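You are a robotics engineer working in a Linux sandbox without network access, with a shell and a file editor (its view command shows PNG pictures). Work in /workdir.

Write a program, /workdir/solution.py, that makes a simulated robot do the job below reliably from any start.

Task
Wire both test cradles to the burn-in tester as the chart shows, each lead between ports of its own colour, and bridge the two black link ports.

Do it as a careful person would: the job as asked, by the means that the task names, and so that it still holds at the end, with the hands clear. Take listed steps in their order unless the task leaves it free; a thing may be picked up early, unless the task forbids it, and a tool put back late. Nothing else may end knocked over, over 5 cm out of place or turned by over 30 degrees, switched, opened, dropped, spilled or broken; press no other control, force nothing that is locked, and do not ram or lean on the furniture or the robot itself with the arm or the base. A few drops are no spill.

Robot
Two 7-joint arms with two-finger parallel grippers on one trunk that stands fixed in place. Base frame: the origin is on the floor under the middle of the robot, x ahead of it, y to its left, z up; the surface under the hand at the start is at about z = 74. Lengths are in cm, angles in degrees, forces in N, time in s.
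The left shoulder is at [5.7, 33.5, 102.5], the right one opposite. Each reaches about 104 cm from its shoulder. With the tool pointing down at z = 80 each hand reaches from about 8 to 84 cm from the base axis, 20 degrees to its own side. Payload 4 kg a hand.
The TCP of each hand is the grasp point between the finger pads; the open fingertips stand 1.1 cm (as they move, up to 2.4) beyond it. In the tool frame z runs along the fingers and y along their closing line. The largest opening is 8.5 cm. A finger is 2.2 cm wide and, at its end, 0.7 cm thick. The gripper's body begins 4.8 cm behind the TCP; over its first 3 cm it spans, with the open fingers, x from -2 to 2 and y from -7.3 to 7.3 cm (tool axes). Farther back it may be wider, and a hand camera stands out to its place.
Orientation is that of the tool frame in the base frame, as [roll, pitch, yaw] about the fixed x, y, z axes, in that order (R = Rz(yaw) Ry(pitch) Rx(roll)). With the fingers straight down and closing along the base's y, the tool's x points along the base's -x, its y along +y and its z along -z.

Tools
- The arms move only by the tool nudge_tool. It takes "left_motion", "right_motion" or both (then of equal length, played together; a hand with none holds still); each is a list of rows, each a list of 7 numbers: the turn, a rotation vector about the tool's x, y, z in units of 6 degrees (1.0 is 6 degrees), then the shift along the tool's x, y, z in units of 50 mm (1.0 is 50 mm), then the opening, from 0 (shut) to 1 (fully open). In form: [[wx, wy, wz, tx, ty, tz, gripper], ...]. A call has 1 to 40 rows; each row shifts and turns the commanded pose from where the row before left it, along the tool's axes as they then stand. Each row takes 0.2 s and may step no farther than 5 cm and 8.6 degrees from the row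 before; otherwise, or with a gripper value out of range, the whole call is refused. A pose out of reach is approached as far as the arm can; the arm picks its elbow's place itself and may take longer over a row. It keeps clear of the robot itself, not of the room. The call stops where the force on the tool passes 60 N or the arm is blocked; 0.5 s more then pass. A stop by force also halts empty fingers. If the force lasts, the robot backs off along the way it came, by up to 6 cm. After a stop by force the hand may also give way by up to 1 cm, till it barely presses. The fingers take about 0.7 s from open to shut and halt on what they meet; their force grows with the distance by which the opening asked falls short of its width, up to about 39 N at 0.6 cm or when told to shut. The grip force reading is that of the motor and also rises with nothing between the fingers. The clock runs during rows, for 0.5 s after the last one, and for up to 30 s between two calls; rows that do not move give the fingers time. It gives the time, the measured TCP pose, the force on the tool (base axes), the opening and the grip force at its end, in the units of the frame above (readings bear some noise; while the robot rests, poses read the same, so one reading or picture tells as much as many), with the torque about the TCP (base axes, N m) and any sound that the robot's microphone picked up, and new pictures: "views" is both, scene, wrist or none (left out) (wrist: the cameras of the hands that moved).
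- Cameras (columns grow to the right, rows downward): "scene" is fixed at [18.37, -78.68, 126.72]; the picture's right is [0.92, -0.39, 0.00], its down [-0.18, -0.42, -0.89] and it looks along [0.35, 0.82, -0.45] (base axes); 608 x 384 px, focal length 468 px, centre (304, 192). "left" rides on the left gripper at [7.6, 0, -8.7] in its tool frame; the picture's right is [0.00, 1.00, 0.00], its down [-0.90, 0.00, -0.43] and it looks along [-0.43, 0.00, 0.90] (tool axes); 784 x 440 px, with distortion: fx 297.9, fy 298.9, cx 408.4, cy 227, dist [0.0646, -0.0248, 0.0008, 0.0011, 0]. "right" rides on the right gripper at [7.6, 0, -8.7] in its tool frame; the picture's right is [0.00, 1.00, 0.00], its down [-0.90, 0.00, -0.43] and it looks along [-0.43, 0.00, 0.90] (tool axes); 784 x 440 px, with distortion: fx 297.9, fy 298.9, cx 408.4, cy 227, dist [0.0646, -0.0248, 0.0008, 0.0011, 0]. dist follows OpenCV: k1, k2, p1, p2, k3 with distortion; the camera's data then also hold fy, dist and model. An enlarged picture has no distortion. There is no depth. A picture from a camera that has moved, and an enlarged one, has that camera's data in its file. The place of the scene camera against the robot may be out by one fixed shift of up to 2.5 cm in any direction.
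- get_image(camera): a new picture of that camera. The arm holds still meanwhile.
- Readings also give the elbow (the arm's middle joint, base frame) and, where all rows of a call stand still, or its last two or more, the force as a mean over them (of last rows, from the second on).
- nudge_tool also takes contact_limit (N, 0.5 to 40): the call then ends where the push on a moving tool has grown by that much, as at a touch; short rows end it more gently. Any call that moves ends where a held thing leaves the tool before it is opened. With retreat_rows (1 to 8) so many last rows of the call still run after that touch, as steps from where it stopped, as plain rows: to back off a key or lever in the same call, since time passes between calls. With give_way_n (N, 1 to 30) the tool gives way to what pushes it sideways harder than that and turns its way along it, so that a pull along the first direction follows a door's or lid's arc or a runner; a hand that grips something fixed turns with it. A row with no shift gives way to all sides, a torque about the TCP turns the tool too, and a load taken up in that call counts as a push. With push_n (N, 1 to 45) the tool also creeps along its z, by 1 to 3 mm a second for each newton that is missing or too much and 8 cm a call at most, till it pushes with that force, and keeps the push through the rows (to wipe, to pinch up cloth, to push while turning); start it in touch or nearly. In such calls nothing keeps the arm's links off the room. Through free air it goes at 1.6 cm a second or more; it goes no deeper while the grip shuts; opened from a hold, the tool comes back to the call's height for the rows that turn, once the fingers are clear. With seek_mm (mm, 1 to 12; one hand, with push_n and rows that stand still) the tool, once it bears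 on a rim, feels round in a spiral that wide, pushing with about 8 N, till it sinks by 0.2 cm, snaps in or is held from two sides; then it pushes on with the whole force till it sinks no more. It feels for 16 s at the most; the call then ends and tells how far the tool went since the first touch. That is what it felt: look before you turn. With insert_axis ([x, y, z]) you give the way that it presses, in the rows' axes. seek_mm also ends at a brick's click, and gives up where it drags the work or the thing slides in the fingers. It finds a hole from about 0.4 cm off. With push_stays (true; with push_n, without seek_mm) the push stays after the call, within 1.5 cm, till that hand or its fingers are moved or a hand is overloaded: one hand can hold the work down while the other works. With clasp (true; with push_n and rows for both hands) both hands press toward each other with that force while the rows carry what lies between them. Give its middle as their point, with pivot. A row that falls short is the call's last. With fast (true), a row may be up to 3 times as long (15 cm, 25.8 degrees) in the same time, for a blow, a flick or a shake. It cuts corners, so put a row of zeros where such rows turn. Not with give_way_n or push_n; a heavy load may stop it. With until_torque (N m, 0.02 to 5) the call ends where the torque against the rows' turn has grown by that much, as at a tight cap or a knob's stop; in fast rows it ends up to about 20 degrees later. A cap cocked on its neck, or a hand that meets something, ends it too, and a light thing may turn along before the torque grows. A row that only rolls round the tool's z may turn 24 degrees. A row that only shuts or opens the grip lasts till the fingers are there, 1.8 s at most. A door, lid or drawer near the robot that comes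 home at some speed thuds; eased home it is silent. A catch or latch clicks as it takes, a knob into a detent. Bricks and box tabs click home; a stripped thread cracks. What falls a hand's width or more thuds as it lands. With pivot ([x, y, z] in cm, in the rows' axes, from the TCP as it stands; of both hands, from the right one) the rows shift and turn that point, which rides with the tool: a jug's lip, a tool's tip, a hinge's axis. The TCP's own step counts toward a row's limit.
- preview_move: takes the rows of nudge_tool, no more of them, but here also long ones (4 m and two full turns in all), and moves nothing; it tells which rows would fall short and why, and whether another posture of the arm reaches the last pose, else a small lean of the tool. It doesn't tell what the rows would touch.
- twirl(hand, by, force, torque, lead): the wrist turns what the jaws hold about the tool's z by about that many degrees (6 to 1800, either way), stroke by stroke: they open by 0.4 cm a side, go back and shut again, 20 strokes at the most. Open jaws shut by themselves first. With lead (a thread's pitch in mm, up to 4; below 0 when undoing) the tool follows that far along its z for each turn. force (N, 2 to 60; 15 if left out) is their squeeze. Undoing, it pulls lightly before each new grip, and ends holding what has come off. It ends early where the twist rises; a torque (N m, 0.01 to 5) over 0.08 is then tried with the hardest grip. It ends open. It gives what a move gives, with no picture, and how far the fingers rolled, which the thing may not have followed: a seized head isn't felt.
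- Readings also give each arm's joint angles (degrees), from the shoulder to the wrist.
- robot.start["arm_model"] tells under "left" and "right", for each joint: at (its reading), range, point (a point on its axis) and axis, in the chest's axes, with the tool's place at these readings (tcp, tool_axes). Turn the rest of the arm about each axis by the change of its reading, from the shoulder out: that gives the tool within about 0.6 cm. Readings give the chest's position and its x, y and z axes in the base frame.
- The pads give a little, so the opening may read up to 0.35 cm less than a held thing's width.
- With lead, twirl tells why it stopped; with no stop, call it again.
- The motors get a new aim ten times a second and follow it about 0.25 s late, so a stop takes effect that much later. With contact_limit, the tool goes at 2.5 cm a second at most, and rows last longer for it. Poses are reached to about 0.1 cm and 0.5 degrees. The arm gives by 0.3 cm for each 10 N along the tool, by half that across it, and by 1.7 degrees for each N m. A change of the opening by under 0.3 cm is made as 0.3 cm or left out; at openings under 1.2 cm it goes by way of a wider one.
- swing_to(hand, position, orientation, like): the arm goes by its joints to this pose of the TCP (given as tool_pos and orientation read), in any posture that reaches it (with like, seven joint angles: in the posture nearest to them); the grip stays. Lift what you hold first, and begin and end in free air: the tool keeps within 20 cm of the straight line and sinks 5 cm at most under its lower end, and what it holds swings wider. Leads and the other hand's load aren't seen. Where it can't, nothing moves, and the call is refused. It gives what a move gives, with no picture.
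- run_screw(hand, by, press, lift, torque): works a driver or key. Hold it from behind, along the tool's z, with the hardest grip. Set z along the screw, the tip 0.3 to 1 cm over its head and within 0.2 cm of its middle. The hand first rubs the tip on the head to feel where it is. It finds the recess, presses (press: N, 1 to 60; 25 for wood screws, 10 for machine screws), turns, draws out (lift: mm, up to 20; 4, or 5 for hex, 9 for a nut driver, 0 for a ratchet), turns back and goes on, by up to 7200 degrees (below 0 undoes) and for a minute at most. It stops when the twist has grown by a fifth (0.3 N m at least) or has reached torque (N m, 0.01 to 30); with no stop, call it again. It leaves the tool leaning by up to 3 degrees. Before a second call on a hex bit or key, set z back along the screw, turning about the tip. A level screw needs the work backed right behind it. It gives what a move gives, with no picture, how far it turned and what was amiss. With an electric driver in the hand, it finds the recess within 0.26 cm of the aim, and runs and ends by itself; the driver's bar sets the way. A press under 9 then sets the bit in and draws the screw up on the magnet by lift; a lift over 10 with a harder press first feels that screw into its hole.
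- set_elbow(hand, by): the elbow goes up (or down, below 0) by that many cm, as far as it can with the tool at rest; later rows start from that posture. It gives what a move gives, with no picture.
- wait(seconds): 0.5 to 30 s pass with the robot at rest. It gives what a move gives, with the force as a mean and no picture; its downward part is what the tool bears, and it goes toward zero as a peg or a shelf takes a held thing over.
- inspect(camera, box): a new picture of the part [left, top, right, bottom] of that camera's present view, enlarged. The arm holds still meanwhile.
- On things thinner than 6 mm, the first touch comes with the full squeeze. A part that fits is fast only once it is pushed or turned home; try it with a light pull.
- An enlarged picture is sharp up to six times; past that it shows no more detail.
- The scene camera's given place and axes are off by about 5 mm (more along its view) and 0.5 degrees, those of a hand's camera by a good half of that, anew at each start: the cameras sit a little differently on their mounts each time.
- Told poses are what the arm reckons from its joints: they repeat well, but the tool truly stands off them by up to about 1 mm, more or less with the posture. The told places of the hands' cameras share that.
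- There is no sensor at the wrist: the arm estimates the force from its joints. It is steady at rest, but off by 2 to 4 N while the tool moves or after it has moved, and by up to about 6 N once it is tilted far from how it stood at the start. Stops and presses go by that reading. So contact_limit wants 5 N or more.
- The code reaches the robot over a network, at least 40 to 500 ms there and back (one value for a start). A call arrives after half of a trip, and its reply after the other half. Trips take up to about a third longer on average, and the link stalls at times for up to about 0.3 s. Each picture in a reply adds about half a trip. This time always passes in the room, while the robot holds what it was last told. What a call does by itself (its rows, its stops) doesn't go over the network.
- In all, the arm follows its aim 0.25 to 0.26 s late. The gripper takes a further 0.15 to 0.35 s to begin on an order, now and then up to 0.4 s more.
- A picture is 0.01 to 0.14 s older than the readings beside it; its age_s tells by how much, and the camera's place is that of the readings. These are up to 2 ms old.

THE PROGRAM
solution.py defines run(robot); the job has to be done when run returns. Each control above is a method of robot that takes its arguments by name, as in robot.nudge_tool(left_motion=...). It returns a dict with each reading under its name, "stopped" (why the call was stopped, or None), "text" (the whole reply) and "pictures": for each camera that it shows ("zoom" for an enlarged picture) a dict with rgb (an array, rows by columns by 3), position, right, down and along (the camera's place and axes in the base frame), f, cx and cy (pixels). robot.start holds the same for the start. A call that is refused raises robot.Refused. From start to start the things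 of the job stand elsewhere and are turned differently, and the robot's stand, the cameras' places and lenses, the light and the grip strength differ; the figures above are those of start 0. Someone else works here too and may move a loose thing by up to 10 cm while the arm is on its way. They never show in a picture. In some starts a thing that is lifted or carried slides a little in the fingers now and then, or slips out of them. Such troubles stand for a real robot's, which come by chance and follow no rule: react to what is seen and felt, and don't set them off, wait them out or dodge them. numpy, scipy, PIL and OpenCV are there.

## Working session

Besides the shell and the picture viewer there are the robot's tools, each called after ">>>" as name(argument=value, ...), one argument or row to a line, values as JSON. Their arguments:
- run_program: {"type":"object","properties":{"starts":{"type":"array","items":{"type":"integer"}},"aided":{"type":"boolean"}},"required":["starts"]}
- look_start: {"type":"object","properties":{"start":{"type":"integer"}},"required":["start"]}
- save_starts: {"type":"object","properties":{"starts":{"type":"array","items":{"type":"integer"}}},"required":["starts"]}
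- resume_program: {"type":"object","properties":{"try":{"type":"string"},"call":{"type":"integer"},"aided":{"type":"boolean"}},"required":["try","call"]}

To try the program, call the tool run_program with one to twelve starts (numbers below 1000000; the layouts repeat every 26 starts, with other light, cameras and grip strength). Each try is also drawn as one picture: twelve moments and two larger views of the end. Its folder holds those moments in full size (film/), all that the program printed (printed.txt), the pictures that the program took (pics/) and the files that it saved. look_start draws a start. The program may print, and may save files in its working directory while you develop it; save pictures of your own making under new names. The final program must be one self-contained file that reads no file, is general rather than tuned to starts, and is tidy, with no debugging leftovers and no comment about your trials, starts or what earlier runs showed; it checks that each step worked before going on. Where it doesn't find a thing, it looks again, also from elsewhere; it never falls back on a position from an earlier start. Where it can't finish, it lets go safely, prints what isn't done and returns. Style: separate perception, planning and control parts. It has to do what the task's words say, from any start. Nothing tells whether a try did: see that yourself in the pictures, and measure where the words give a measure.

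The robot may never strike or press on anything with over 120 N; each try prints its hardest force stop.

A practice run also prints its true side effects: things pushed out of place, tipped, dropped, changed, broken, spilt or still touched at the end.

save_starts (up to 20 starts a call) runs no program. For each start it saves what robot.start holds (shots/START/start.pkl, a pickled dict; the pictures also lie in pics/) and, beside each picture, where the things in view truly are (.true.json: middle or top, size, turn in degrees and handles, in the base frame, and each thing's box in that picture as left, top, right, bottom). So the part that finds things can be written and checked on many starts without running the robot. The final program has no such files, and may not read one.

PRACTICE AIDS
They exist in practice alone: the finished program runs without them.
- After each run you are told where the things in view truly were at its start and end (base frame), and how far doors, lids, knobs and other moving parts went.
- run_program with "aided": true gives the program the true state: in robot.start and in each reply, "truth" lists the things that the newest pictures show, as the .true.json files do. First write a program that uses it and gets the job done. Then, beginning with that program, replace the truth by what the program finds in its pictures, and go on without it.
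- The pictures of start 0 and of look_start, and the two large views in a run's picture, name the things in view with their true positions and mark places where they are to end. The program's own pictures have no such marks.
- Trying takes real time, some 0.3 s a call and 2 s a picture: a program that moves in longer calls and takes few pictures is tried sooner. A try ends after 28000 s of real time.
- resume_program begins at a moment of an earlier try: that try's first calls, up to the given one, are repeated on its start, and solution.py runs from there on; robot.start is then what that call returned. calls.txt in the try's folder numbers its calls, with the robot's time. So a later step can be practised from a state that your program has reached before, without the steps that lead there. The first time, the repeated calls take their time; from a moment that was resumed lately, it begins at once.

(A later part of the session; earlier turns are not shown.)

```bash
cd /workdir; cat src/a_model.py src/b_view.py
```

```text
"""Wire two test cradles to a burn-in tester and bridge its link ports.

Parts of this file:
  models      what the plugs, the ports and the gripper look like
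  perception  camera calibration, port map, loose plugs, cords, obstacles
  planning    which plug to take next, how to reach it and where to put it
  control     arm motion, picking, plugging in, and the job itself

Lengths are in cm, angles in degrees, forces in N.
"""
import contextlib
import itertools
from dataclasses import dataclass, field

import cv2
import numpy as np
from scipy import ndimage
from scipy.optimize import least_squares
from scipy.spatial import cKDTree
from scipy.spatial.transform import Rotation

# ======================================================================
# Models
# ======================================================================

UP = np.array([0.0, 0.0, 1.0])
SIDE = {"left": 1.0, "right": -1.0}

RED, BLUE, GREEN, YELLOW, BLACK = range(1, 6)
COLOUR_NAME = {RED: "red", BLUE: "blue", GREEN: "green", YELLOW: "yellow", BLACK: "black"}
HUE_RANGE = {RED: (342, 376), BLUE: (208, 242), GREEN: (112, 152), YELLOW: (38, 62)}

# The ports from left to right, and the pairs of them that the chart joins.
CHANNEL = (RED, BLUE, GREEN, YELLOW)
PORT_COLOUR = CHANNEL * 2 + (BLACK, BLACK) + CHANNEL * 2
PORT_PANEL = ("cradle A",) * 4 + ("tester",) * 10 + ("cradle B",) * 4
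CHART = [(k, k + 4) for k in (0, 1, 2, 3, 10, 11, 12, 13)] + [(8, 9)]
MATE = {a: b for pair in CHART for a, b in (pair, pair[::-1])}
PANEL_HEIGHT = {"cradle A": 7.6, "tester": 9.2, "cradle B": 7.6}
PANEL_BORDER, PANEL_DEPTH = 2.6, 15.0
NOMINAL_TABLE = 74.0
PORT_HEIGHT = 4.22
PORT_PITCH = 3.0
HOLE_RADIUS, RING_RADIUS, DISC_RADIUS = 0.24, 0.33, 1.0

# A plug's frame: origin in the middle of its body, x toward the pin.
BODY_HALF_LENGTH, BODY_HALF_WIDTH, BODY_ROUNDING = 1.4, 0.65, 0.2
EDGEWISE_WIDTH = 1.42
PIN_TIP, PIN_RADIUS = 3.0, 0.2
SLEEVE_END, SLEEVE_RADII = -2.5, (0.45, 0.3)
CORD_RADIUS, CORD_LENGTH = 0.2, 38.0

# How far the wrist turns the tool inward from straight ahead; the rest of the circle lies outward.
INWARD_LIMIT = 80.0
FULL_OPENING = 8.5
PAD_HALF_LENGTH = 1.1
# Height over the fingertips, reach beyond the pad's face, half width of the finger.
FINGER_PROFILE = np.array([
    (0.0, 0.8, 1.1), (0.55, 0.8, 1.1), (0.7, 1.25, 1.1), (3.2, 1.55, 1.35), (3.7, 1.7, 1.95),
    (4.4, 3.1, 1.95), (5.1, 3.3, 1.95), (8.7, 5.9, 2.0), (10.5, 5.9, 3.9)])


class Pose:
    """A rigid frame given by its origin p and the columns of R."""

    def __init__(self, p, R):
        self.p, self.R = np.array(p, float), np.array(R, float)

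    def __matmul__(self, other):
        return Pose(self.to_world(other.p), self.R @ other.R)

    def inverse(self):
        return Pose(-self.p @ self.R, self.R.T)

    def to_world(self, points):
        return np.asarray(points, float) @ self.R.T + self.p

    def to_local(self, points):
        return (np.asarray(points, float) - self.p) @ self.R

    def shifted(self, by):
        return Pose(self.p + by, self.R)

    def nudged(self, change):
        """The frame after a shift and a turn (six numbers) along its own axes."""
        return self @ Pose(change[:3], Rotation.from_rotvec(change[3:], degrees=True).as_matrix())

    @property
    def yaw(self):
        """Heading of a plug's x, or of the side that a tool's camera looks to."""
        return np.degrees(np.arctan2(-self.R[0, 1], self.R[1, 1]))


def turn(axis, degrees):
    return Rotation.from_euler(axis, degrees, degrees=True).as_matrix()


def wrap(degrees):
    return (degrees + 180.0) % 360.0 - 180.0


def unit(v):
    return v / np.maximum(np.linalg.norm(v, axis=-1, keepdims=True), 1e-9)


def soften(misses):
    """Residuals for a least-squares fit in which stray matches count for little."""
    return misses / (1 + misses ** 2) ** 0.3


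def fingers_down(yaw=0.0, tilt=0.0, roll=0.0):
    """Tool axes with the fingers pointing down, then tilted forward."""
    return turn("z", yaw) @ turn("x", roll) @ turn("y", -tilt) @ np.diag([-1.0, 1.0, -1.0])


def fingertip_reach(opening):
    """How far the fingertips stand beyond the TCP."""
    return np.sqrt(5.75 ** 2 - (opening / 2 - 0.57) ** 2) - 3.33


def finger_solids(opening):
    """Corner points of convex solids that enclose the fingers, in the tool frame."""
    tip, pad = fingertip_reach(opening), opening / 2
    sections = [
        [(tip, pad, pad + 0.8, 1.1), (tip - 3.8, pad, pad + 0.8, 1.1)],
        [(tip - 0.6, pad + 0.5, pad + 1.3, 0.8), (tip - 3.8, pad + 0.5, pad + 1.8, 1.2)],
        [(tip - 3.7, pad + 0.1, pad + 3.0, 1.9), (-7.0, 0.6, 7.3, 2.0)]]
    return [np.array([(sx * half, side * y, z) for z, inner, outer, half in section
                      for y in (inner, outer) for sx in (-1, 1)])
            for section in sections for side in (-1, 1)]


def in_gripper(points, tool, opening, margin):
    """Which points the hand, with the gap between its fingers, meets on its way along z to this pose."""
    x, y, z = tool.to_local(points).T
    height = fingertip_reach(opening) - z
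    reach, half_width = (np.interp(height, FINGER_PROFILE[:, 0], FINGER_PROFILE[:, k]) for k in (1, 2))
    fingers = (height > -margin) & (abs(x) < half_width + margin) & (abs(y) < opening / 2 + reach + margin)
    camera = (z < -5.5) & (x > 0) & (x < 11) & (abs(y) < 4)
    return fingers | camera


def plug_solids():
    """Surface points of the plug's body and of its cord sleeve, both convex."""
    angles = np.radians(np.arange(0, 360, 15) + 7.5)
    circle = np.column_stack([np.cos(angles), np.sin(angles)])
    section = np.sign(circle) * (BODY_HALF_WIDTH - BODY_ROUNDING) + BODY_ROUNDING * circle

    def ring(x, outline):
        return np.column_stack([np.full(len(outline), x), outline])

    body = [ring(s * x, section * k) for s in (-1, 1)
            for x, k in ((BODY_HALF_LENGTH, 0.92), (BODY_HALF_LENGTH - 0.06, 1.0))]
    sleeve = [ring(-BODY_HALF_LENGTH, SLEEVE_RADII[0] * circle), ring(SLEEVE_END, SLEEVE_RADII[1] * circle)]
    return np.vstack(body), np.vstack(sleeve)


PLUG_BODY, PLUG_SLEEVE = plug_solids()


# ======================================================================
# Perception: pictures
# ======================================================================

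HIDDEN = 9


@dataclass
class Camera:
    """What has been learnt about one hand camera."""
    mount_error: np.ndarray = field(default_factory=lambda: np.zeros(6))
    table_colour: np.ndarray = None


class View:
    """One picture of a hand camera, with the tool's pose and opening at that time."""

    def __init__(self, picture, camera, tool, opening):
        axes = np.column_stack([picture["right"], picture["down"], picture["along"]])
        self.told = Pose(picture["position"], Rotation.from_matrix(axes).as_matrix())
        self.pose = self.told.nudged(camera.mount_error)
        self.tool, self.opening = tool, opening
        self.focal = np.array([picture["f"], picture.get("fy", picture["f"])])
        self.centre = np.array([picture["cx"], picture["cy"]])
        self.dist = np.array(picture.get("dist", np.zeros(5)), float)
        rgb = np.asarray(picture["rgb"], np.float32)
        self.size = np.array(rgb.shape[1::-1])
        if camera.table_colour is None:
            camera.table_colour = np.median(rgb[20:150, 200:600].reshape(-1, 3), axis=0)
        self.rgb = rgb / camera.table_colour.astype(np.float32)
        self.fingers = self.silhouette([tool.to_world(s) for s in finger_solids(opening)], grow=5)
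        self.hsv = cv2.cvtColor(cv2.GaussianBlur(self.rgb, (0, 0), 0.6), cv2.COLOR_RGB2HSV)
        self.brightness = min(float(np.median(self.hsv[..., 2][~self.fingers & (self.hsv[..., 1] < 0.2)])), 1.1)
        self.labels = self._classify()
        self._strengths = {}

    def _classify(self):
        """Each pixel's lead colour, 0 for none and HIDDEN where a finger is."""
        hue, saturation, value = cv2.split(self.hsv)
        labels = np.zeros(hue.shape, np.uint8)
        labels[value < 0.52 * self.brightness] = BLACK
        for colour, (low, high) in HUE_RANGE.items():
            labels[((hue - low) % 360 < high - low) & (saturation > 0.3) & (saturation * value > 0.15)] = colour
        labels[self.fingers] = HIDDEN
        return labels

    def strength(self, colour):
        """How much each pixel looks like a lead of this colour, from 0 to 1."""
        if colour not in self._strengths:
            hue, saturation, value = cv2.split(self.hsv)
            if colour == BLACK:
                strength = (0.8 - value / self.brightness) / 0.45 - 2 * np.maximum(saturation - 0.3, 0)
            else:
                off = (wrap(hue - sum(HUE_RANGE[colour]) / 2) / 24) ** 2
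                strength = saturation * value * np.exp(-off * off) / (0.35 + 0.2 * self.brightness)
            self._strengths[colour] = np.clip(strength, 0, 1)
        return self._strengths[colour]

    def _distort(self, x, y):
        k1, k2, p1, p2, k3 = self.dist
        r2 = np.minimum(x * x + y * y, 3.0)
        gain = 1 + r2 * (k1 + r2 * (k2 + r2 * k3))
        return (x * gain + 2 * p1 * x * y + p2 * (r2 + 2 * x * x),
                y * gain + 2 * p2 * x * y + p1 * (r2 + 2 * y * y))

    def project(self, points, pose=None):
        local = (pose or self.pose).to_local(points)
        depth = np.maximum(local[..., 2], 0.5)
        return np.stack(self._distort(local[..., 0] / depth, local[..., 1] / depth), -1) * self.focal + self.centre

    def rays(self, pixels):
        seen = (np.asarray(pixels, float) - self.centre) / self.focal
        ideal = seen.copy()
        for _ in range(8):
            ideal += seen - np.stack(self._distort(ideal[..., 0], ideal[..., 1]), -1)
        return np.concatenate([ideal, np.ones_like(ideal[..., :1])], -1) @ self.pose.R.T

    def on_level(self, pixels, z):
        """Where the pixels' rays meet the level plane at height z."""
        rays = self.rays(pixels)
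        return self.pose.p + rays * ((z - self.pose.p[2]) / np.minimum(rays[..., 2:], -1e-3))

    def silhouette(self, solids, grow=0):
        mask = np.zeros(self.size[::-1], np.uint8)
        for solid in solids:
            outline = cv2.convexHull(np.round(self.project(solid) - 0.5).clip(-9e3, 9e3).astype(np.int32))
            cv2.fillConvexPoly(mask, outline, 1)
        return cv2.dilate(mask, np.ones((2 * grow + 1,) * 2, np.uint8)) > 0

    def labels_at(self, points, labels=None):
        return sample(self.labels if labels is None else labels, self.project(points), cv2.INTER_NEAREST, HIDDEN)


def sample(image, pixels, mode=cv2.INTER_LINEAR, outside=0):
    """The image's values at an array of pixel positions of any shape."""
    shape, flat = pixels.shape[:-1], pixels.reshape(-1, 2).astype(np.float32) - 0.5
    padded = np.zeros((len(flat) // 1024 + 1, 1024, 2), np.float32)
    padded.reshape(-1, 2)[:len(flat)] = flat
    values = cv2.remap(image, padded, None, mode, borderMode=cv2.BORDER_CONSTANT, borderValue=outside)
    return values.reshape((-1,) + image.shape[2:])[:len(flat)].reshape(shape + image.shape[2:])


# ======================================================================
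# Perception: ports
# ======================================================================

class Rig:
    """The row of ports and the three boxes that carry them."""

    def __init__(self, ports):
        self.ports = np.array(ports, float)
        along = np.linalg.svd(self.ports[:, :2] - self.ports[:, :2].mean(0))[2][0]
        self.yaw = np.degrees(np.arctan(-along[0] / along[1]))
        self.table = np.median(self.ports[:, 2]) - PORT_HEIGHT
        self.frame = Pose([*self.ports[:, :2].mean(0), self.table], turn("z", self.yaw))
        self.inward, self.leftward = self.frame.R[:, 0], self.frame.R[:, 1]

    def port_pose(self, port):
        return Pose(self.ports[port], self.frame.R)

    def seat(self, port):
        """The pose of a plug that is home in this port."""
        return self.port_pose(port).shifted(-BODY_HALF_LENGTH * self.inward)

    def depth(self, points):
        """How far points lie in front of the panels."""
        return -self.frame.to_local(points)[..., 0]

    def shortfall(self, port, pose):
        """How far a plug in this pose has still to go into the port."""
        return (self.seat(port).p - pose.p) @ self.inward

    def boxes(self):
        """The low and high corner of each box, in the rig's frame."""
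        offsets = self.frame.to_local(self.ports)[:, 1]
        for panel, height in PANEL_HEIGHT.items():
            span = offsets[np.array(PORT_PANEL) == panel]
            yield (np.array([0, span.min() - PANEL_BORDER, 0]),
                   np.array([PANEL_DEPTH, span.max() + PANEL_BORDER, height]))

    def in_boxes(self, points, margin=0.0):
        local = self.frame.to_local(points)
        return np.any([((local > low - margin) & (local < high + margin)).all(-1) for low, high in self.boxes()], 0)


def find_rig(view):
    """A rough port map from one picture that shows all four channels, or None."""
    spots = {}
    for colour in CHANNEL:
        _, _, stats, centres = cv2.connectedComponentsWithStats((view.labels == colour).astype(np.uint8))
        plausible = (stats[:, 4] > 25) & (stats[:, 4] < 900)
        spots[colour] = view.on_level(centres[plausible] + 0.5, NOMINAL_TABLE + PORT_HEIGHT)
    channels = []
    for first in spots[RED]:
        row = [first]
        for colour in CHANNEL[1:]:
            gaps = np.linalg.norm(spots[colour] - (row[-1] - [0, PORT_PITCH, 0]), axis=1)
            if len(gaps) and gaps.min() < 0.9:
                row.append(spots[colour][gaps.argmin()])
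        if len(row) == len(CHANNEL):
            channels.append(np.array(row))
    channels.sort(key=lambda row: -row[0, 1])
    for rows in itertools.combinations(channels, 4):
        middle = (rows[1][-1] + rows[2][0]) / 2
        half = unit(rows[1][-1] - rows[2][0]) * PORT_PITCH / 2
        rig = Rig(np.vstack([rows[0], rows[1], middle + half, middle - half, rows[2], rows[3]]))
        if abs(rig.frame.to_local(rig.ports)[:, 0]).max() < 1.0:
            return rig
    return None


def locate_port(view, guess, radius, search):
    """The pixel of an empty port's middle near the guessed pose, or None.

    The panel is rectified and matched with the port's pattern out to the
    given radius; in the weakest colour channel all ports look alike.
    """
    step = radius / 30
    ticks = step * np.arange(-30 - round(search / step), 31 + round(search / step))
    pixels = view.project(guess.to_world(np.stack(np.broadcast_arrays(0.0, ticks[None], ticks[:, None]), -1)))
    patch = sample(view.rgb.min(2), pixels)
    r = step * np.hypot(*np.mgrid[-30:31, -30:31])
    pattern = np.select([r < HOLE_RADIUS, r < RING_RADIUS, r < DISC_RADIUS], [0.25, 0.8, 0.27], 1.0)
    match = cv2.matchTemplate(patch, cv2.GaussianBlur(pattern.astype(np.float32), (0, 0), 0.04 / step),
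                              cv2.TM_CCOEFF_NORMED)
    row, col = np.unravel_index(match.argmax(), match.shape)
    if match[row, col] < 0.6 or not (0 < row < len(match) - 1 and 0 < col < len(match) - 1):
        return None
    offset = [ticks[30 + i] + step * (c - a) / (2 * (2 * b - a - c) + 1e-9)
              for i, (a, b, c) in ((col, match[row, col - 1:col + 2]), (row, match[row - 1:row + 2, col]))]
    return view.project(guess.to_world([0.0, *offset]))


def sight_ports(view, rig, search):
    """The numbers and pixels of the empty ports that this view shows well."""
    corners = 1.6 * np.array([(0, a, b) for a in (-1, 0, 1) for b in (-1, 0, 1)])
    found = {k: locate_port(view, rig.port_pose(k), 1.25, search) for k in range(len(rig.ports))
             if (view.labels_at(rig.port_pose(k).to_world(corners)) != HIDDEN).all()
             and unit(rig.ports[k] - view.pose.p) @ rig.inward > 0.45}
    ports = [k for k in found if found[k] is not None]
    return ports, np.array([found[k] for k in ports]).reshape(-1, 2)


def calibrate(views, rig):
    """Fit the camera's mounting error and the ports to pictures from several sides.

    Returns the error, the port map in this arm's own reckoning and the number
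    of sightings of each port that agree with the fit.
    """
    frame, offsets = rig.frame, rig.frame.to_local(rig.ports)[:, 1]
    nominal = np.column_stack([np.zeros(len(offsets)), offsets, np.full(len(offsets), PORT_HEIGHT)])
    spread = np.concatenate([[0.3] * 3 + [0.4] * 3, [1, 1, 0.02, 0.05, 0.01, 1], [0.02, 0.3, 0.02] * len(offsets)])
    expected = np.zeros(len(spread))
    expected[8] = NOMINAL_TABLE - rig.table

    def ports_of(x):
        return frame.nudged(x[6:12]).to_world(nominal + x[12:].reshape(-1, 3))

    def misses(x):
        ports = ports_of(x)
        return [view.project(ports[seen], view.told.nudged(x[:6])) - pixels
                for view, (seen, pixels) in zip(views, sightings)]

    def residuals(x):
        pitches = np.diff(offsets + x[13::3])[abs(np.diff(offsets) + PORT_PITCH) < 0.5] + PORT_PITCH
        return np.concatenate([soften(miss.ravel() / 0.8) for miss in misses(x)]
                              + [(x - expected) / spread, pitches / 0.02])

    best = expected
    for search in (1.4, 0.6):
        sightings = [sight_ports(view, rig, search) for view in views]
        best = least_squares(residuals, best, x_scale=spread, max_nfev=15).x
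        rig = Rig(ports_of(best))
        for view in views:
            view.pose = view.told.nudged(best[:6])
    support = np.zeros(len(offsets), int)
    for (seen, _), miss in zip(sightings, misses(best)):
        support[seen] += np.linalg.norm(miss, axis=1) < 2.5
    return best[:6], rig, support
```

```bash
cd /workdir; cat src/c_leads.py
```

```text
# ======================================================================
# Perception: plugs and cords
# ======================================================================

VOXEL = 0.2
# How far a fit may move a plug along and about its own axes.
LYING_SPREAD = np.array([0.6, 0.6, 0.3, 2.0, 8.0, 15.0])
READY_SPREAD = np.array([0.5, 0.5, 0.02, 0.5, 1.0, 10.0])
HELD_SPREAD = np.array([0.3, 0.15, 0.15, 0.5, 3.0, 1.0])


@dataclass(eq=False)
class Plug:
    colour: int
    pose: Pose
    port: int = None
    quality: float = 1.0
    partner: "Plug" = None
    cord: np.ndarray = None

    @property
    def anchor(self):
        """The port in which the lead's other plug sticks, if it does."""
        return None if self.partner is None else self.partner.port


@dataclass
class Scene:
    """What one survey shows: the plugs, loose or seated, and points along all the cords."""
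    plugs: list
    cords: np.ndarray

    @property
    def loose(self):
        return [plug for plug in self.plugs if plug.port is None]

    @property
    def seated(self):
        return {plug.port: plug for plug in self.plugs if plug.port is not None}


def grid_points(low, high, step):
    ticks = [np.arange(a, b, step, dtype=np.float32) for a, b in zip(low, high)]
    return np.stack(np.meshgrid(*ticks, indexing="ij"), -1).reshape(-1, 3)


def carve(views, label_maps, points):
    """Keep the points that no view shows as empty, with each view's label for them."""
    labels = np.zeros((len(points), 0), np.uint8)
    for view, label_map in zip(views, label_maps):
        seen = view.labels_at(points, label_map)
        points, labels = points[seen > 0], np.column_stack([labels, seen])[seen > 0]
    return points, labels


def by_colour(points, labels, share):
    """Sort carved points by the colours that at least this share of the views gives them."""
    needed = np.maximum(2, share * (labels != HIDDEN).sum(1))
    return {colour: points[(labels == colour).sum(1) >= needed] for colour in COLOUR_NAME}


def cord_cores(voxels):
    """The middle of each upright run of voxels."""
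    starts = np.flatnonzero(np.linalg.norm(np.diff(voxels, axis=0, prepend=np.zeros((1, 3))), axis=1) > 1.1 * VOXEL)
    return (voxels[starts] + voxels[np.append(starts[1:], len(voxels))[:len(starts)] - 1]) / 2


def find_clutter(views, rig, low, high):
    """The points filled by things that stand on the table and are neither leads nor boxes."""
    maps = []
    for view in views:
        _, saturation, value = cv2.split(cv2.GaussianBlur(view.hsv, (0, 0), 0.8))
        edges = cv2.morphologyEx(value, cv2.MORPH_GRADIENT, np.ones((3, 3), np.uint8)) > 0.09 * view.brightness
        odd = (edges | (saturation > 0.25) | (value > 1.3 * view.brightness)).astype(np.uint8)
        odd[cv2.dilate(view.labels, np.ones((7, 7), np.uint8)) > 0] = 0
        for operation, size in ((cv2.MORPH_CLOSE, 17), (cv2.MORPH_TOPHAT, 55), (cv2.MORPH_OPEN, 15)):
            odd = cv2.morphologyEx(odd, operation, cv2.getStructuringElement(cv2.MORPH_ELLIPSE, (size, size)))
        maps.append(np.where(odd > 0, 1, np.where(view.labels > 0, HIDDEN, 0)).astype(np.uint8))
    points, labels = carve(views, maps, grid_points([*low[:2], rig.table + 1.5], high, 2 * VOXEL))
    return points[((labels == 1).sum(1) >= 3) & ~rig.in_boxes(points, 2.0)]


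def plug_outline(view, pose):
    """Points of the plug's frame along its outline in this view, and their outward normals."""
    hulls = []
    for solid in (PLUG_BODY, PLUG_SLEEVE):
        pixels = view.project(pose.to_world(solid)).astype(np.float32)
        order = cv2.convexHull(pixels, returnPoints=False).ravel()
        hulls.append((solid[np.append(order, order[0])], pixels[np.append(order, order[0])]))
    points, normals = [], []
    for (corners, pixels), (_, other), count in zip(hulls, hulls[::-1], (56, 24)):
        run = np.append(0, np.cumsum(np.linalg.norm(np.diff(pixels, axis=0), axis=1)))
        marks = (np.arange(count) + 0.5) * run[-1] / count
        side = np.searchsorted(run, marks) - 1
        share = ((marks - run[side]) / (run[side + 1] - run[side]))[:, None]
        along = pixels[side + 1] - pixels[side]
        spots = corners[side] + share * (corners[side + 1] - corners[side])
        free = np.array([cv2.pointPolygonTest(other, tuple(map(float, q)), False) < 0
                         for q in pixels[side] + share * along])
        free &= (abs(spots[:, 0]) < BODY_HALF_LENGTH - 0.1) | (abs(spots[:, 1]) > CORD_RADIUS + 0.05)
        points.append(spots[free])
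        normals.append(unit(along[free, ::-1] * [1, -1]))
    return np.vstack(points), np.vstack(normals)


def match_edges(view, colour, pose, reach):
    """Pair the plug's outline with the edges of its colour that lie within reach.

    Returns the outline points, their normals, the edge pixels, the picture's
    scale in pixels a cm, and how many outline points were in plain view.
    """
    points, normals = plug_outline(view, pose)
    pixels = view.project(pose.to_world(points))
    scale = view.focal[0] / view.pose.to_local(pose.p)[2]
    step = max(0.5, scale / 50)
    offsets = step * np.arange(-round(reach * scale / step) - 3, round(reach * scale / step) + 4)
    lines = pixels[:, None] + offsets[:, None] * normals[:, None]
    profile = sample(view.strength(colour), lines)
    fall = np.pad(profile[:, :-4] - profile[:, 4:], ((0, 0), (2, 2)))
    peak = (fall * np.exp(-0.5 * (offsets / (reach * scale)) ** 2)).argmax(1)
    weight = np.maximum(fall, 0) ** 2 * (abs(np.arange(len(offsets)) - peak[:, None]) <= 3) + 1e-12
    edges = pixels + normals * ((weight * offsets).sum(1) / weight.sum(1))[:, None]
    inside, outside = (sample(view.labels, pixels + normals * scale * k, cv2.INTER_NEAREST, HIDDEN)
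                       for k in (-0.15, 0.15))
    plain = np.isin(inside, (0, colour, BLACK)) & (outside != HIDDEN)
    good = plain & (fall[np.arange(len(fall)), peak] > 0.15)
    return points[good], normals[good], edges[good], scale, plain.sum()


def fit_plug(views, colour, guess, spread, reaches=(0.5, 0.3, 0.2)):
    """Refine a plug's pose on its outline in the views; spread says how far each axis may move.

    Returns the pose and the share of the visible outline that it explains.
    """
    def misses(x):
        pose = guess.nudged(x[:6])
        return np.concatenate([((view.project(pose.to_world(points)) - edges) * normals).sum(1) / scale + x[6]
                               for view, (points, normals, edges, scale, _) in zip(views, matches)])

    def residuals(x):
        return np.concatenate([0.5 * soften(misses(x) / 0.05), x / np.append(spread, 0.02)])

    best = np.zeros(7)
    for reach in reaches:
        matches = [match_edges(view, colour, guess.nudged(best[:6]), reach) for view in views]
        best = least_squares(residuals, best, x_scale=np.append(spread, 0.02), max_nfev=8).x
    visible = sum(match[-1] for match in matches)
    return guess.nudged(best[:6]), (abs(misses(best)) < 0.1).sum() / max(visible, 20 * len(views))


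def best_views(views, point):
    """The nearest views in which a point is not hidden."""
    return sorted(views, key=lambda view: (view.labels_at(point) == HIDDEN, np.linalg.norm(view.pose.p - point)))[:4]


def plug_template():
    """Probe points round a lying plug, weighted up where it is and down where it is not."""
    groups = [(np.arange(-1.2, 1.3, 0.4), (-0.5, 0, 0.5), 1.0), ((-1.8, -2.2, -2.6), (0,), 0.3),
              ((1.9, 2.3), (-0.5, 0, 0.5), -0.4), ((-2.0, -2.4), (-0.8, 0.8), -0.2), ((-1, 0, 1), (-1.1, 1.1), -0.25)]
    probes = np.array([(x, y, 0, weight / len(xs) / len(ys)) for xs, ys, weight in groups for x in xs for y in ys])
    return probes[:, :3], probes[:, 3]


def fit_lying_plug(views, colour, guess):
    """Fit a loose plug near the guess; if it fits poorly, it may point the other way."""
    views = best_views(views, guess.p)
    fits = [fit_plug(views, colour, guess, LYING_SPREAD)]
    if fits[0][1] < 0.85:
        fits.append(fit_plug(views, colour, guess.nudged([0, 0, 0, 0, 0, 180]), LYING_SPREAD))
    return max(fits, key=lambda fit: fit[1])


def plug_candidates(voxels):
    """The places in some voxels where a plug may lie, each with its likeliest heading and its merit."""
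    origin = voxels.min(0) - [4, 4, 0]
    cells = np.round((voxels - origin) / VOXEL).astype(int)
    filled = np.zeros(cells.max(0) + [21, 21, 1], np.uint8)
    filled[tuple(cells.T)] = 1
    thick = np.argwhere(ndimage.uniform_filter(filled.astype(np.float32), (5, 5, 1)) > 0.8)
    thick = thick[thick[:, 2] % 2 == 0]
    probes, weights = plug_template()
    yaws = np.arange(-180, 180, 10)
    scores = np.zeros((len(thick), len(yaws)))
    for k, yaw in enumerate(yaws):
        spots = thick[:, None] + np.round(probes @ turn("z", yaw).T / VOXEL).astype(int)
        scores[:, k] = filled[spots[..., 0], spots[..., 1], spots[..., 2]] @ weights
    return origin + VOXEL * thick, yaws[scores.argmax(1)], scores.max(1) - 0.015 * thick[:, 2]


def find_loose_plugs(views, colour, voxels, known, table, doubt):
    """Further plugs of one colour that lie on the table or on other leads; with more doubt, weaker signs will do."""
    def strike_out(pose, size):
        merit[(abs(pose.to_local(centres)) < size).all(1)] = 0

    def is_new(pose):
        return all(np.linalg.norm(pose.p - plug.pose.p) > (1.0 if plug.port is None else 2.0) for plug in known + found)

    voxels = voxels[(voxels[:, 2] > table + 0.6) & (voxels[:, 2] < table + 2.2 + 0.6 * doubt)]
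    if len(voxels) < 50:
        return []
    centres, yaws, merit = plug_candidates(voxels)
    found = []
    for plug in known:
        strike_out(plug.pose, [2.2, 0.9, 2.5])
    while merit.max(initial=0) > 0.75 - 0.06 * doubt:
        best = merit.argmax()
        guess = Pose(centres[best], turn("z", yaws[best]))
        pose, quality = fit_lying_plug(views, colour, guess)
        if quality > 0.55 - 0.04 * doubt - 0.3 * max(merit[best] - 1, 0) and is_new(pose):
            found.append(Plug(colour, pose, quality=quality))
            strike_out(pose, [2.2, 0.9, 4.0])
        strike_out(guess, [1.0, 0.6, 4.0])
    return sorted(found, key=lambda plug: -plug.quality)


def outline_contrast(view, colour, pose, shifts):
    """For each shift along the plug's axes, how well the outline of its rear half lies on edges of its colour."""
    points, normals = plug_outline(view, pose)
    rear = points[:, 0] < 0
    weights = np.where(abs(points[rear, 0] + BODY_HALF_LENGTH) < 0.07, 3.0, 1.0)
    pixels = view.project(pose.to_world(points[rear] + shifts[:, None]))
    outward = normals[rear] * view.focal[0] / view.pose.to_local(pose.p)[2]
    strength = view.strength(colour)
    steps = sum(sample(strength, pixels - gap * outward) - sample(strength, pixels + gap * outward)
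                for gap in (0.05, 0.12, 0.25))
    return (steps * (sample(view.labels, pixels, cv2.INTER_NEAREST, HIDDEN) != HIDDEN)) @ weights


def fit_seated_plug(views, rig, port):
    """The plug that sticks in this port, be it home or not; each view may be a little off to the side."""
    seat, colour = rig.seat(port), PORT_COLOUR[port]
    asides = np.outer(np.arange(-0.7, 0.71, 0.05), [0, 1, 0])
    outs = np.outer(np.arange(-0.3, 1.7, 0.02), [-1, 0, 0])
    contrast = 0
    for view in views:
        aside = asides[outline_contrast(view, colour, seat, asides).argmax()]
        contrast += outline_contrast(view, colour, seat, outs + aside)
    return Plug(colour, Pose(seat.to_world(outs[contrast.argmax()]), seat.R), port)


def find_seated_plugs(views, colour, voxels, rig):
    ports = [port for port, own in enumerate(PORT_COLOUR) if own == colour
             and (abs(rig.seat(port).to_local(voxels) + [0.7, 0, 0]) < [0.6, 0.5, 0.5]).all(1).sum() > 50]
    return [fit_seated_plug(best_views(views, rig.seat(port).p), rig, port) for port in ports]


def fit_held_plug(view, colour, held):
    """A plug's pose in the tool's frame, also after it has slid between the pads, and the quality of that fit.

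    A plug that was taken by its edges is fitted so; its pose is given without that roll.
    """
    edgewise = view.opening > EDGEWISE_WIDTH
    roll = np.array([0, 0, 0, 45.0 * edgewise, 0, 0])
    spread = np.maximum(HELD_SPREAD, edgewise * np.array([0, 0, 0, 3, 3, 3]))
    pose, quality = fit_plug([view], colour, (view.tool @ held).nudged(roll), spread)
    if quality < 0.55:
        for ahead, down, pitch in itertools.product((-0.6, 0.0, 0.6), (0.0, 0.5), (-16.0, 0.0, 16.0)):
            guess = (view.tool @ held).nudged([ahead, 0, -down, 0, pitch, 0]).nudged(roll)
            other, share = fit_plug([view], colour, guess, spread * [1, 1, 2, 1, 3, 1])
            if share > max(quality, 0.3) + 0.08:
                pose, quality = other, share - 0.08
    pose = view.tool.inverse() @ pose
    left = unit(np.cross(pose.R[:, 0], [0, 0, 1]))
    return Pose(pose.p, np.column_stack([pose.R[:, 0], left, np.cross(pose.R[:, 0], left)])), quality


def cord_on_pin(view, colour, held):
    """Whether another lead's cord hangs over the front of the plug in the hand."""
    line = [(x, 0, BODY_HALF_WIDTH) for x in np.arange(0.6, BODY_HALF_LENGTH - 0.1, 0.05)]
    line += [(x, 0, PIN_RADIUS) for x in np.arange(BODY_HALF_LENGTH + 0.5, PIN_TIP - 0.2, 0.05)]
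    labels = view.labels_at((view.tool @ held).to_world(line))
    return np.isin(labels, [other for other in CHANNEL if other != colour]).sum() >= 4


def trace_cord(plug, others, tree):
    """Follow a plug's cord, seen from above, by a beam search.

    Returns the cost of arriving at each of the other plugs, and the first stretch of the cord.
    """
    step, bends = 0.5, np.radians([-36, -18, -7, 0, 7, 18, 36])
    ends = [(other.pose.to_world([SLEEVE_END, 0, 0])[:2], unit(other.pose.R[:2, 0])) for other in others]
    tips = plug.pose.to_world([SLEEVE_END, 0, 0])[None, :2]
    headings, costs = np.array([np.arctan2(-plug.pose.R[1, 0], -plug.pose.R[0, 0])]), np.zeros(1)
    arrival, beginnings = np.full(len(others), np.inf), tips[:, None]
    for count in range(1, round(1.1 * CORD_LENGTH / step)):
        parent, bend = np.repeat(np.arange(len(costs)), len(bends)), np.tile(bends, len(costs))
        headings = headings[parent] + bend
        ways = np.column_stack([np.cos(headings), np.sin(headings)])
        tips = tips[parent] + step * ways
        off_cord = np.clip(tree.query(tips, distance_upper_bound=0.7)[0] - 0.15, 0, 0.5)
        costs = costs[parent] + 2 * off_cord + 2 * bend ** 2
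        order = costs.argsort()
        states = np.column_stack([tips / 0.3, headings / 0.25]).round()[order] @ [1e8, 1e4, 1]
        keep = order[np.sort(np.unique(states, return_index=True)[1])[:500]]
        tips, headings, costs, ways = tips[keep], headings[keep], costs[keep], ways[keep]
        if count * step <= 14:
            beginnings = np.concatenate([beginnings[parent[keep]], tips[:, None]], axis=1)
        if count * step > 0.6 * CORD_LENGTH:
            for k, (end, way) in enumerate(ends):
                total = costs + 3 * np.linalg.norm(tips - end, axis=1) + 4 * (1 - ways @ way)
                arrival[k] = min(arrival[k], total.min())
    return arrival, beginnings[0]


def pair_plugs(plugs, voxels, rig):
    """Find out which plugs of one colour share a cord, leaving out the leads that are in at both ends.

    Where cords cross or touch, well-seen plugs on the same side of the bench are the likelier pair.
    Where a cord cannot be followed, the plugs that are left over on one side belong together.
    """
    def closeness(a, b):
        apart = np.linalg.norm(plugs[a].pose.p - plugs[b].pose.p)
        return np.clip(2 - apart / 6, 0, 1) * (plugs[a].port is None and plugs[b].port is None)

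    def mismatch(a, b):
        straddle = np.clip(-offsets[a] * offsets[b] / 40, 0, 1) * (plugs[a].colour != BLACK)
        vagueness = sum(max(0.8 - plugs[k].quality, 0) for k in (a, b))
        return min(costs[a, b], 19 + costs[a, b] / 20) + 12 * straddle + 15 * vagueness - 1.5 * closeness(a, b)

    used = {plug.port for plug in plugs}
    plugs = [plug for plug in plugs if plug.port is None or MATE[plug.port] not in used]
    if len(plugs) < 2:
        return
    tree = cKDTree(voxels[(np.diff(voxels[:, :2], axis=0, prepend=0) != 0).any(1), :2])
    costs = np.zeros((len(plugs),) * 2)
    for k, plug in enumerate(plugs):
        costs[k], plug.cord = trace_cord(plug, plugs, tree)
    costs = np.minimum(costs, costs.T)
    offsets = [rig.frame.to_local(plug.pose.p)[1] for plug in plugs]
    for a, b in sorted(itertools.combinations(range(len(plugs)), 2), key=lambda pair: mismatch(*pair)):
        one_side = offsets[a] * offsets[b] > 0 and abs(offsets[a] - offsets[b]) < 30
        plausible = mismatch(a, b) < 18 or plugs[a].colour == BLACK or one_side or closeness(a, b) == 1
        if plausible and plugs[a].partner is None and plugs[b].partner is None:
            plugs[a].partner, plugs[b].partner = plugs[b], plugs[a]


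def carve_leads(views, rig, low, high):
    """The points between two corners of the bench that leads may fill, with each view's label for them."""
    maps = [np.where(view.labels > 0, view.labels, cv2.dilate(view.labels, np.ones((3, 3), np.uint8)))
            for view in views]
    boxes = [rig.frame.to_world(list(itertools.product(*zip(*corners)))) for corners in rig.boxes()]
    masked = [np.where(view.silhouette(boxes, grow=3), HIDDEN, label_map) for view, label_map in zip(views, maps)]
    points = grid_points(low, high, VOXEL)
    beside = rig.depth(points) < -0.5
    parts = carve(views, maps, points[~beside]), carve(views, masked, points[beside])
    points, labels = map(np.vstack, zip(*parts))
    clear = ~rig.in_boxes(points, 0.5)
    return points[clear], labels[clear]


def find_plugs(views, colour, voxels, glimpses, rig, doubt):
    """The plugs of one colour. Glimpses are points that other leads cover in most of the views."""
    plugs = find_seated_plugs(views, colour, voxels, rig)
    for evidence in (voxels, glimpses):
        plugs += find_loose_plugs(views, colour, evidence, plugs, rig.table, doubt)
        LOG('  pass', [setattr(plug, 'second', getattr(plug, 'second', evidence is glimpses)) for plug in plugs] and '')
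    plugs = plugs[:PORT_COLOUR.count(colour)]
    pair_plugs(plugs, voxels, rig)
    return plugs


def read_scene(views, rig, low, high, doubt):
    """Find the plugs and cords between two corners of the bench."""
    points, labels = carve_leads(views, rig, low, high)
    voxels, glimpses = by_colour(points, labels, 0.6), by_colour(points, labels, 0.3)
    plugs = [plug for colour in COLOUR_NAME
             for plug in find_plugs(views, colour, voxels[colour], glimpses[colour], rig, doubt)]
    solids = [plug.pose.to_world(solid) for plug in plugs for solid in (PLUG_BODY, PLUG_SLEEVE)]
    for k, view in enumerate(views):
        labels[view.labels_at(points, view.silhouette(solids, grow=3).astype(np.uint8)) > 0, k] = HIDDEN
    return Scene(plugs, np.vstack([cord_cores(voxels) for voxels in by_colour(points, labels, 0.6).values()]))
```

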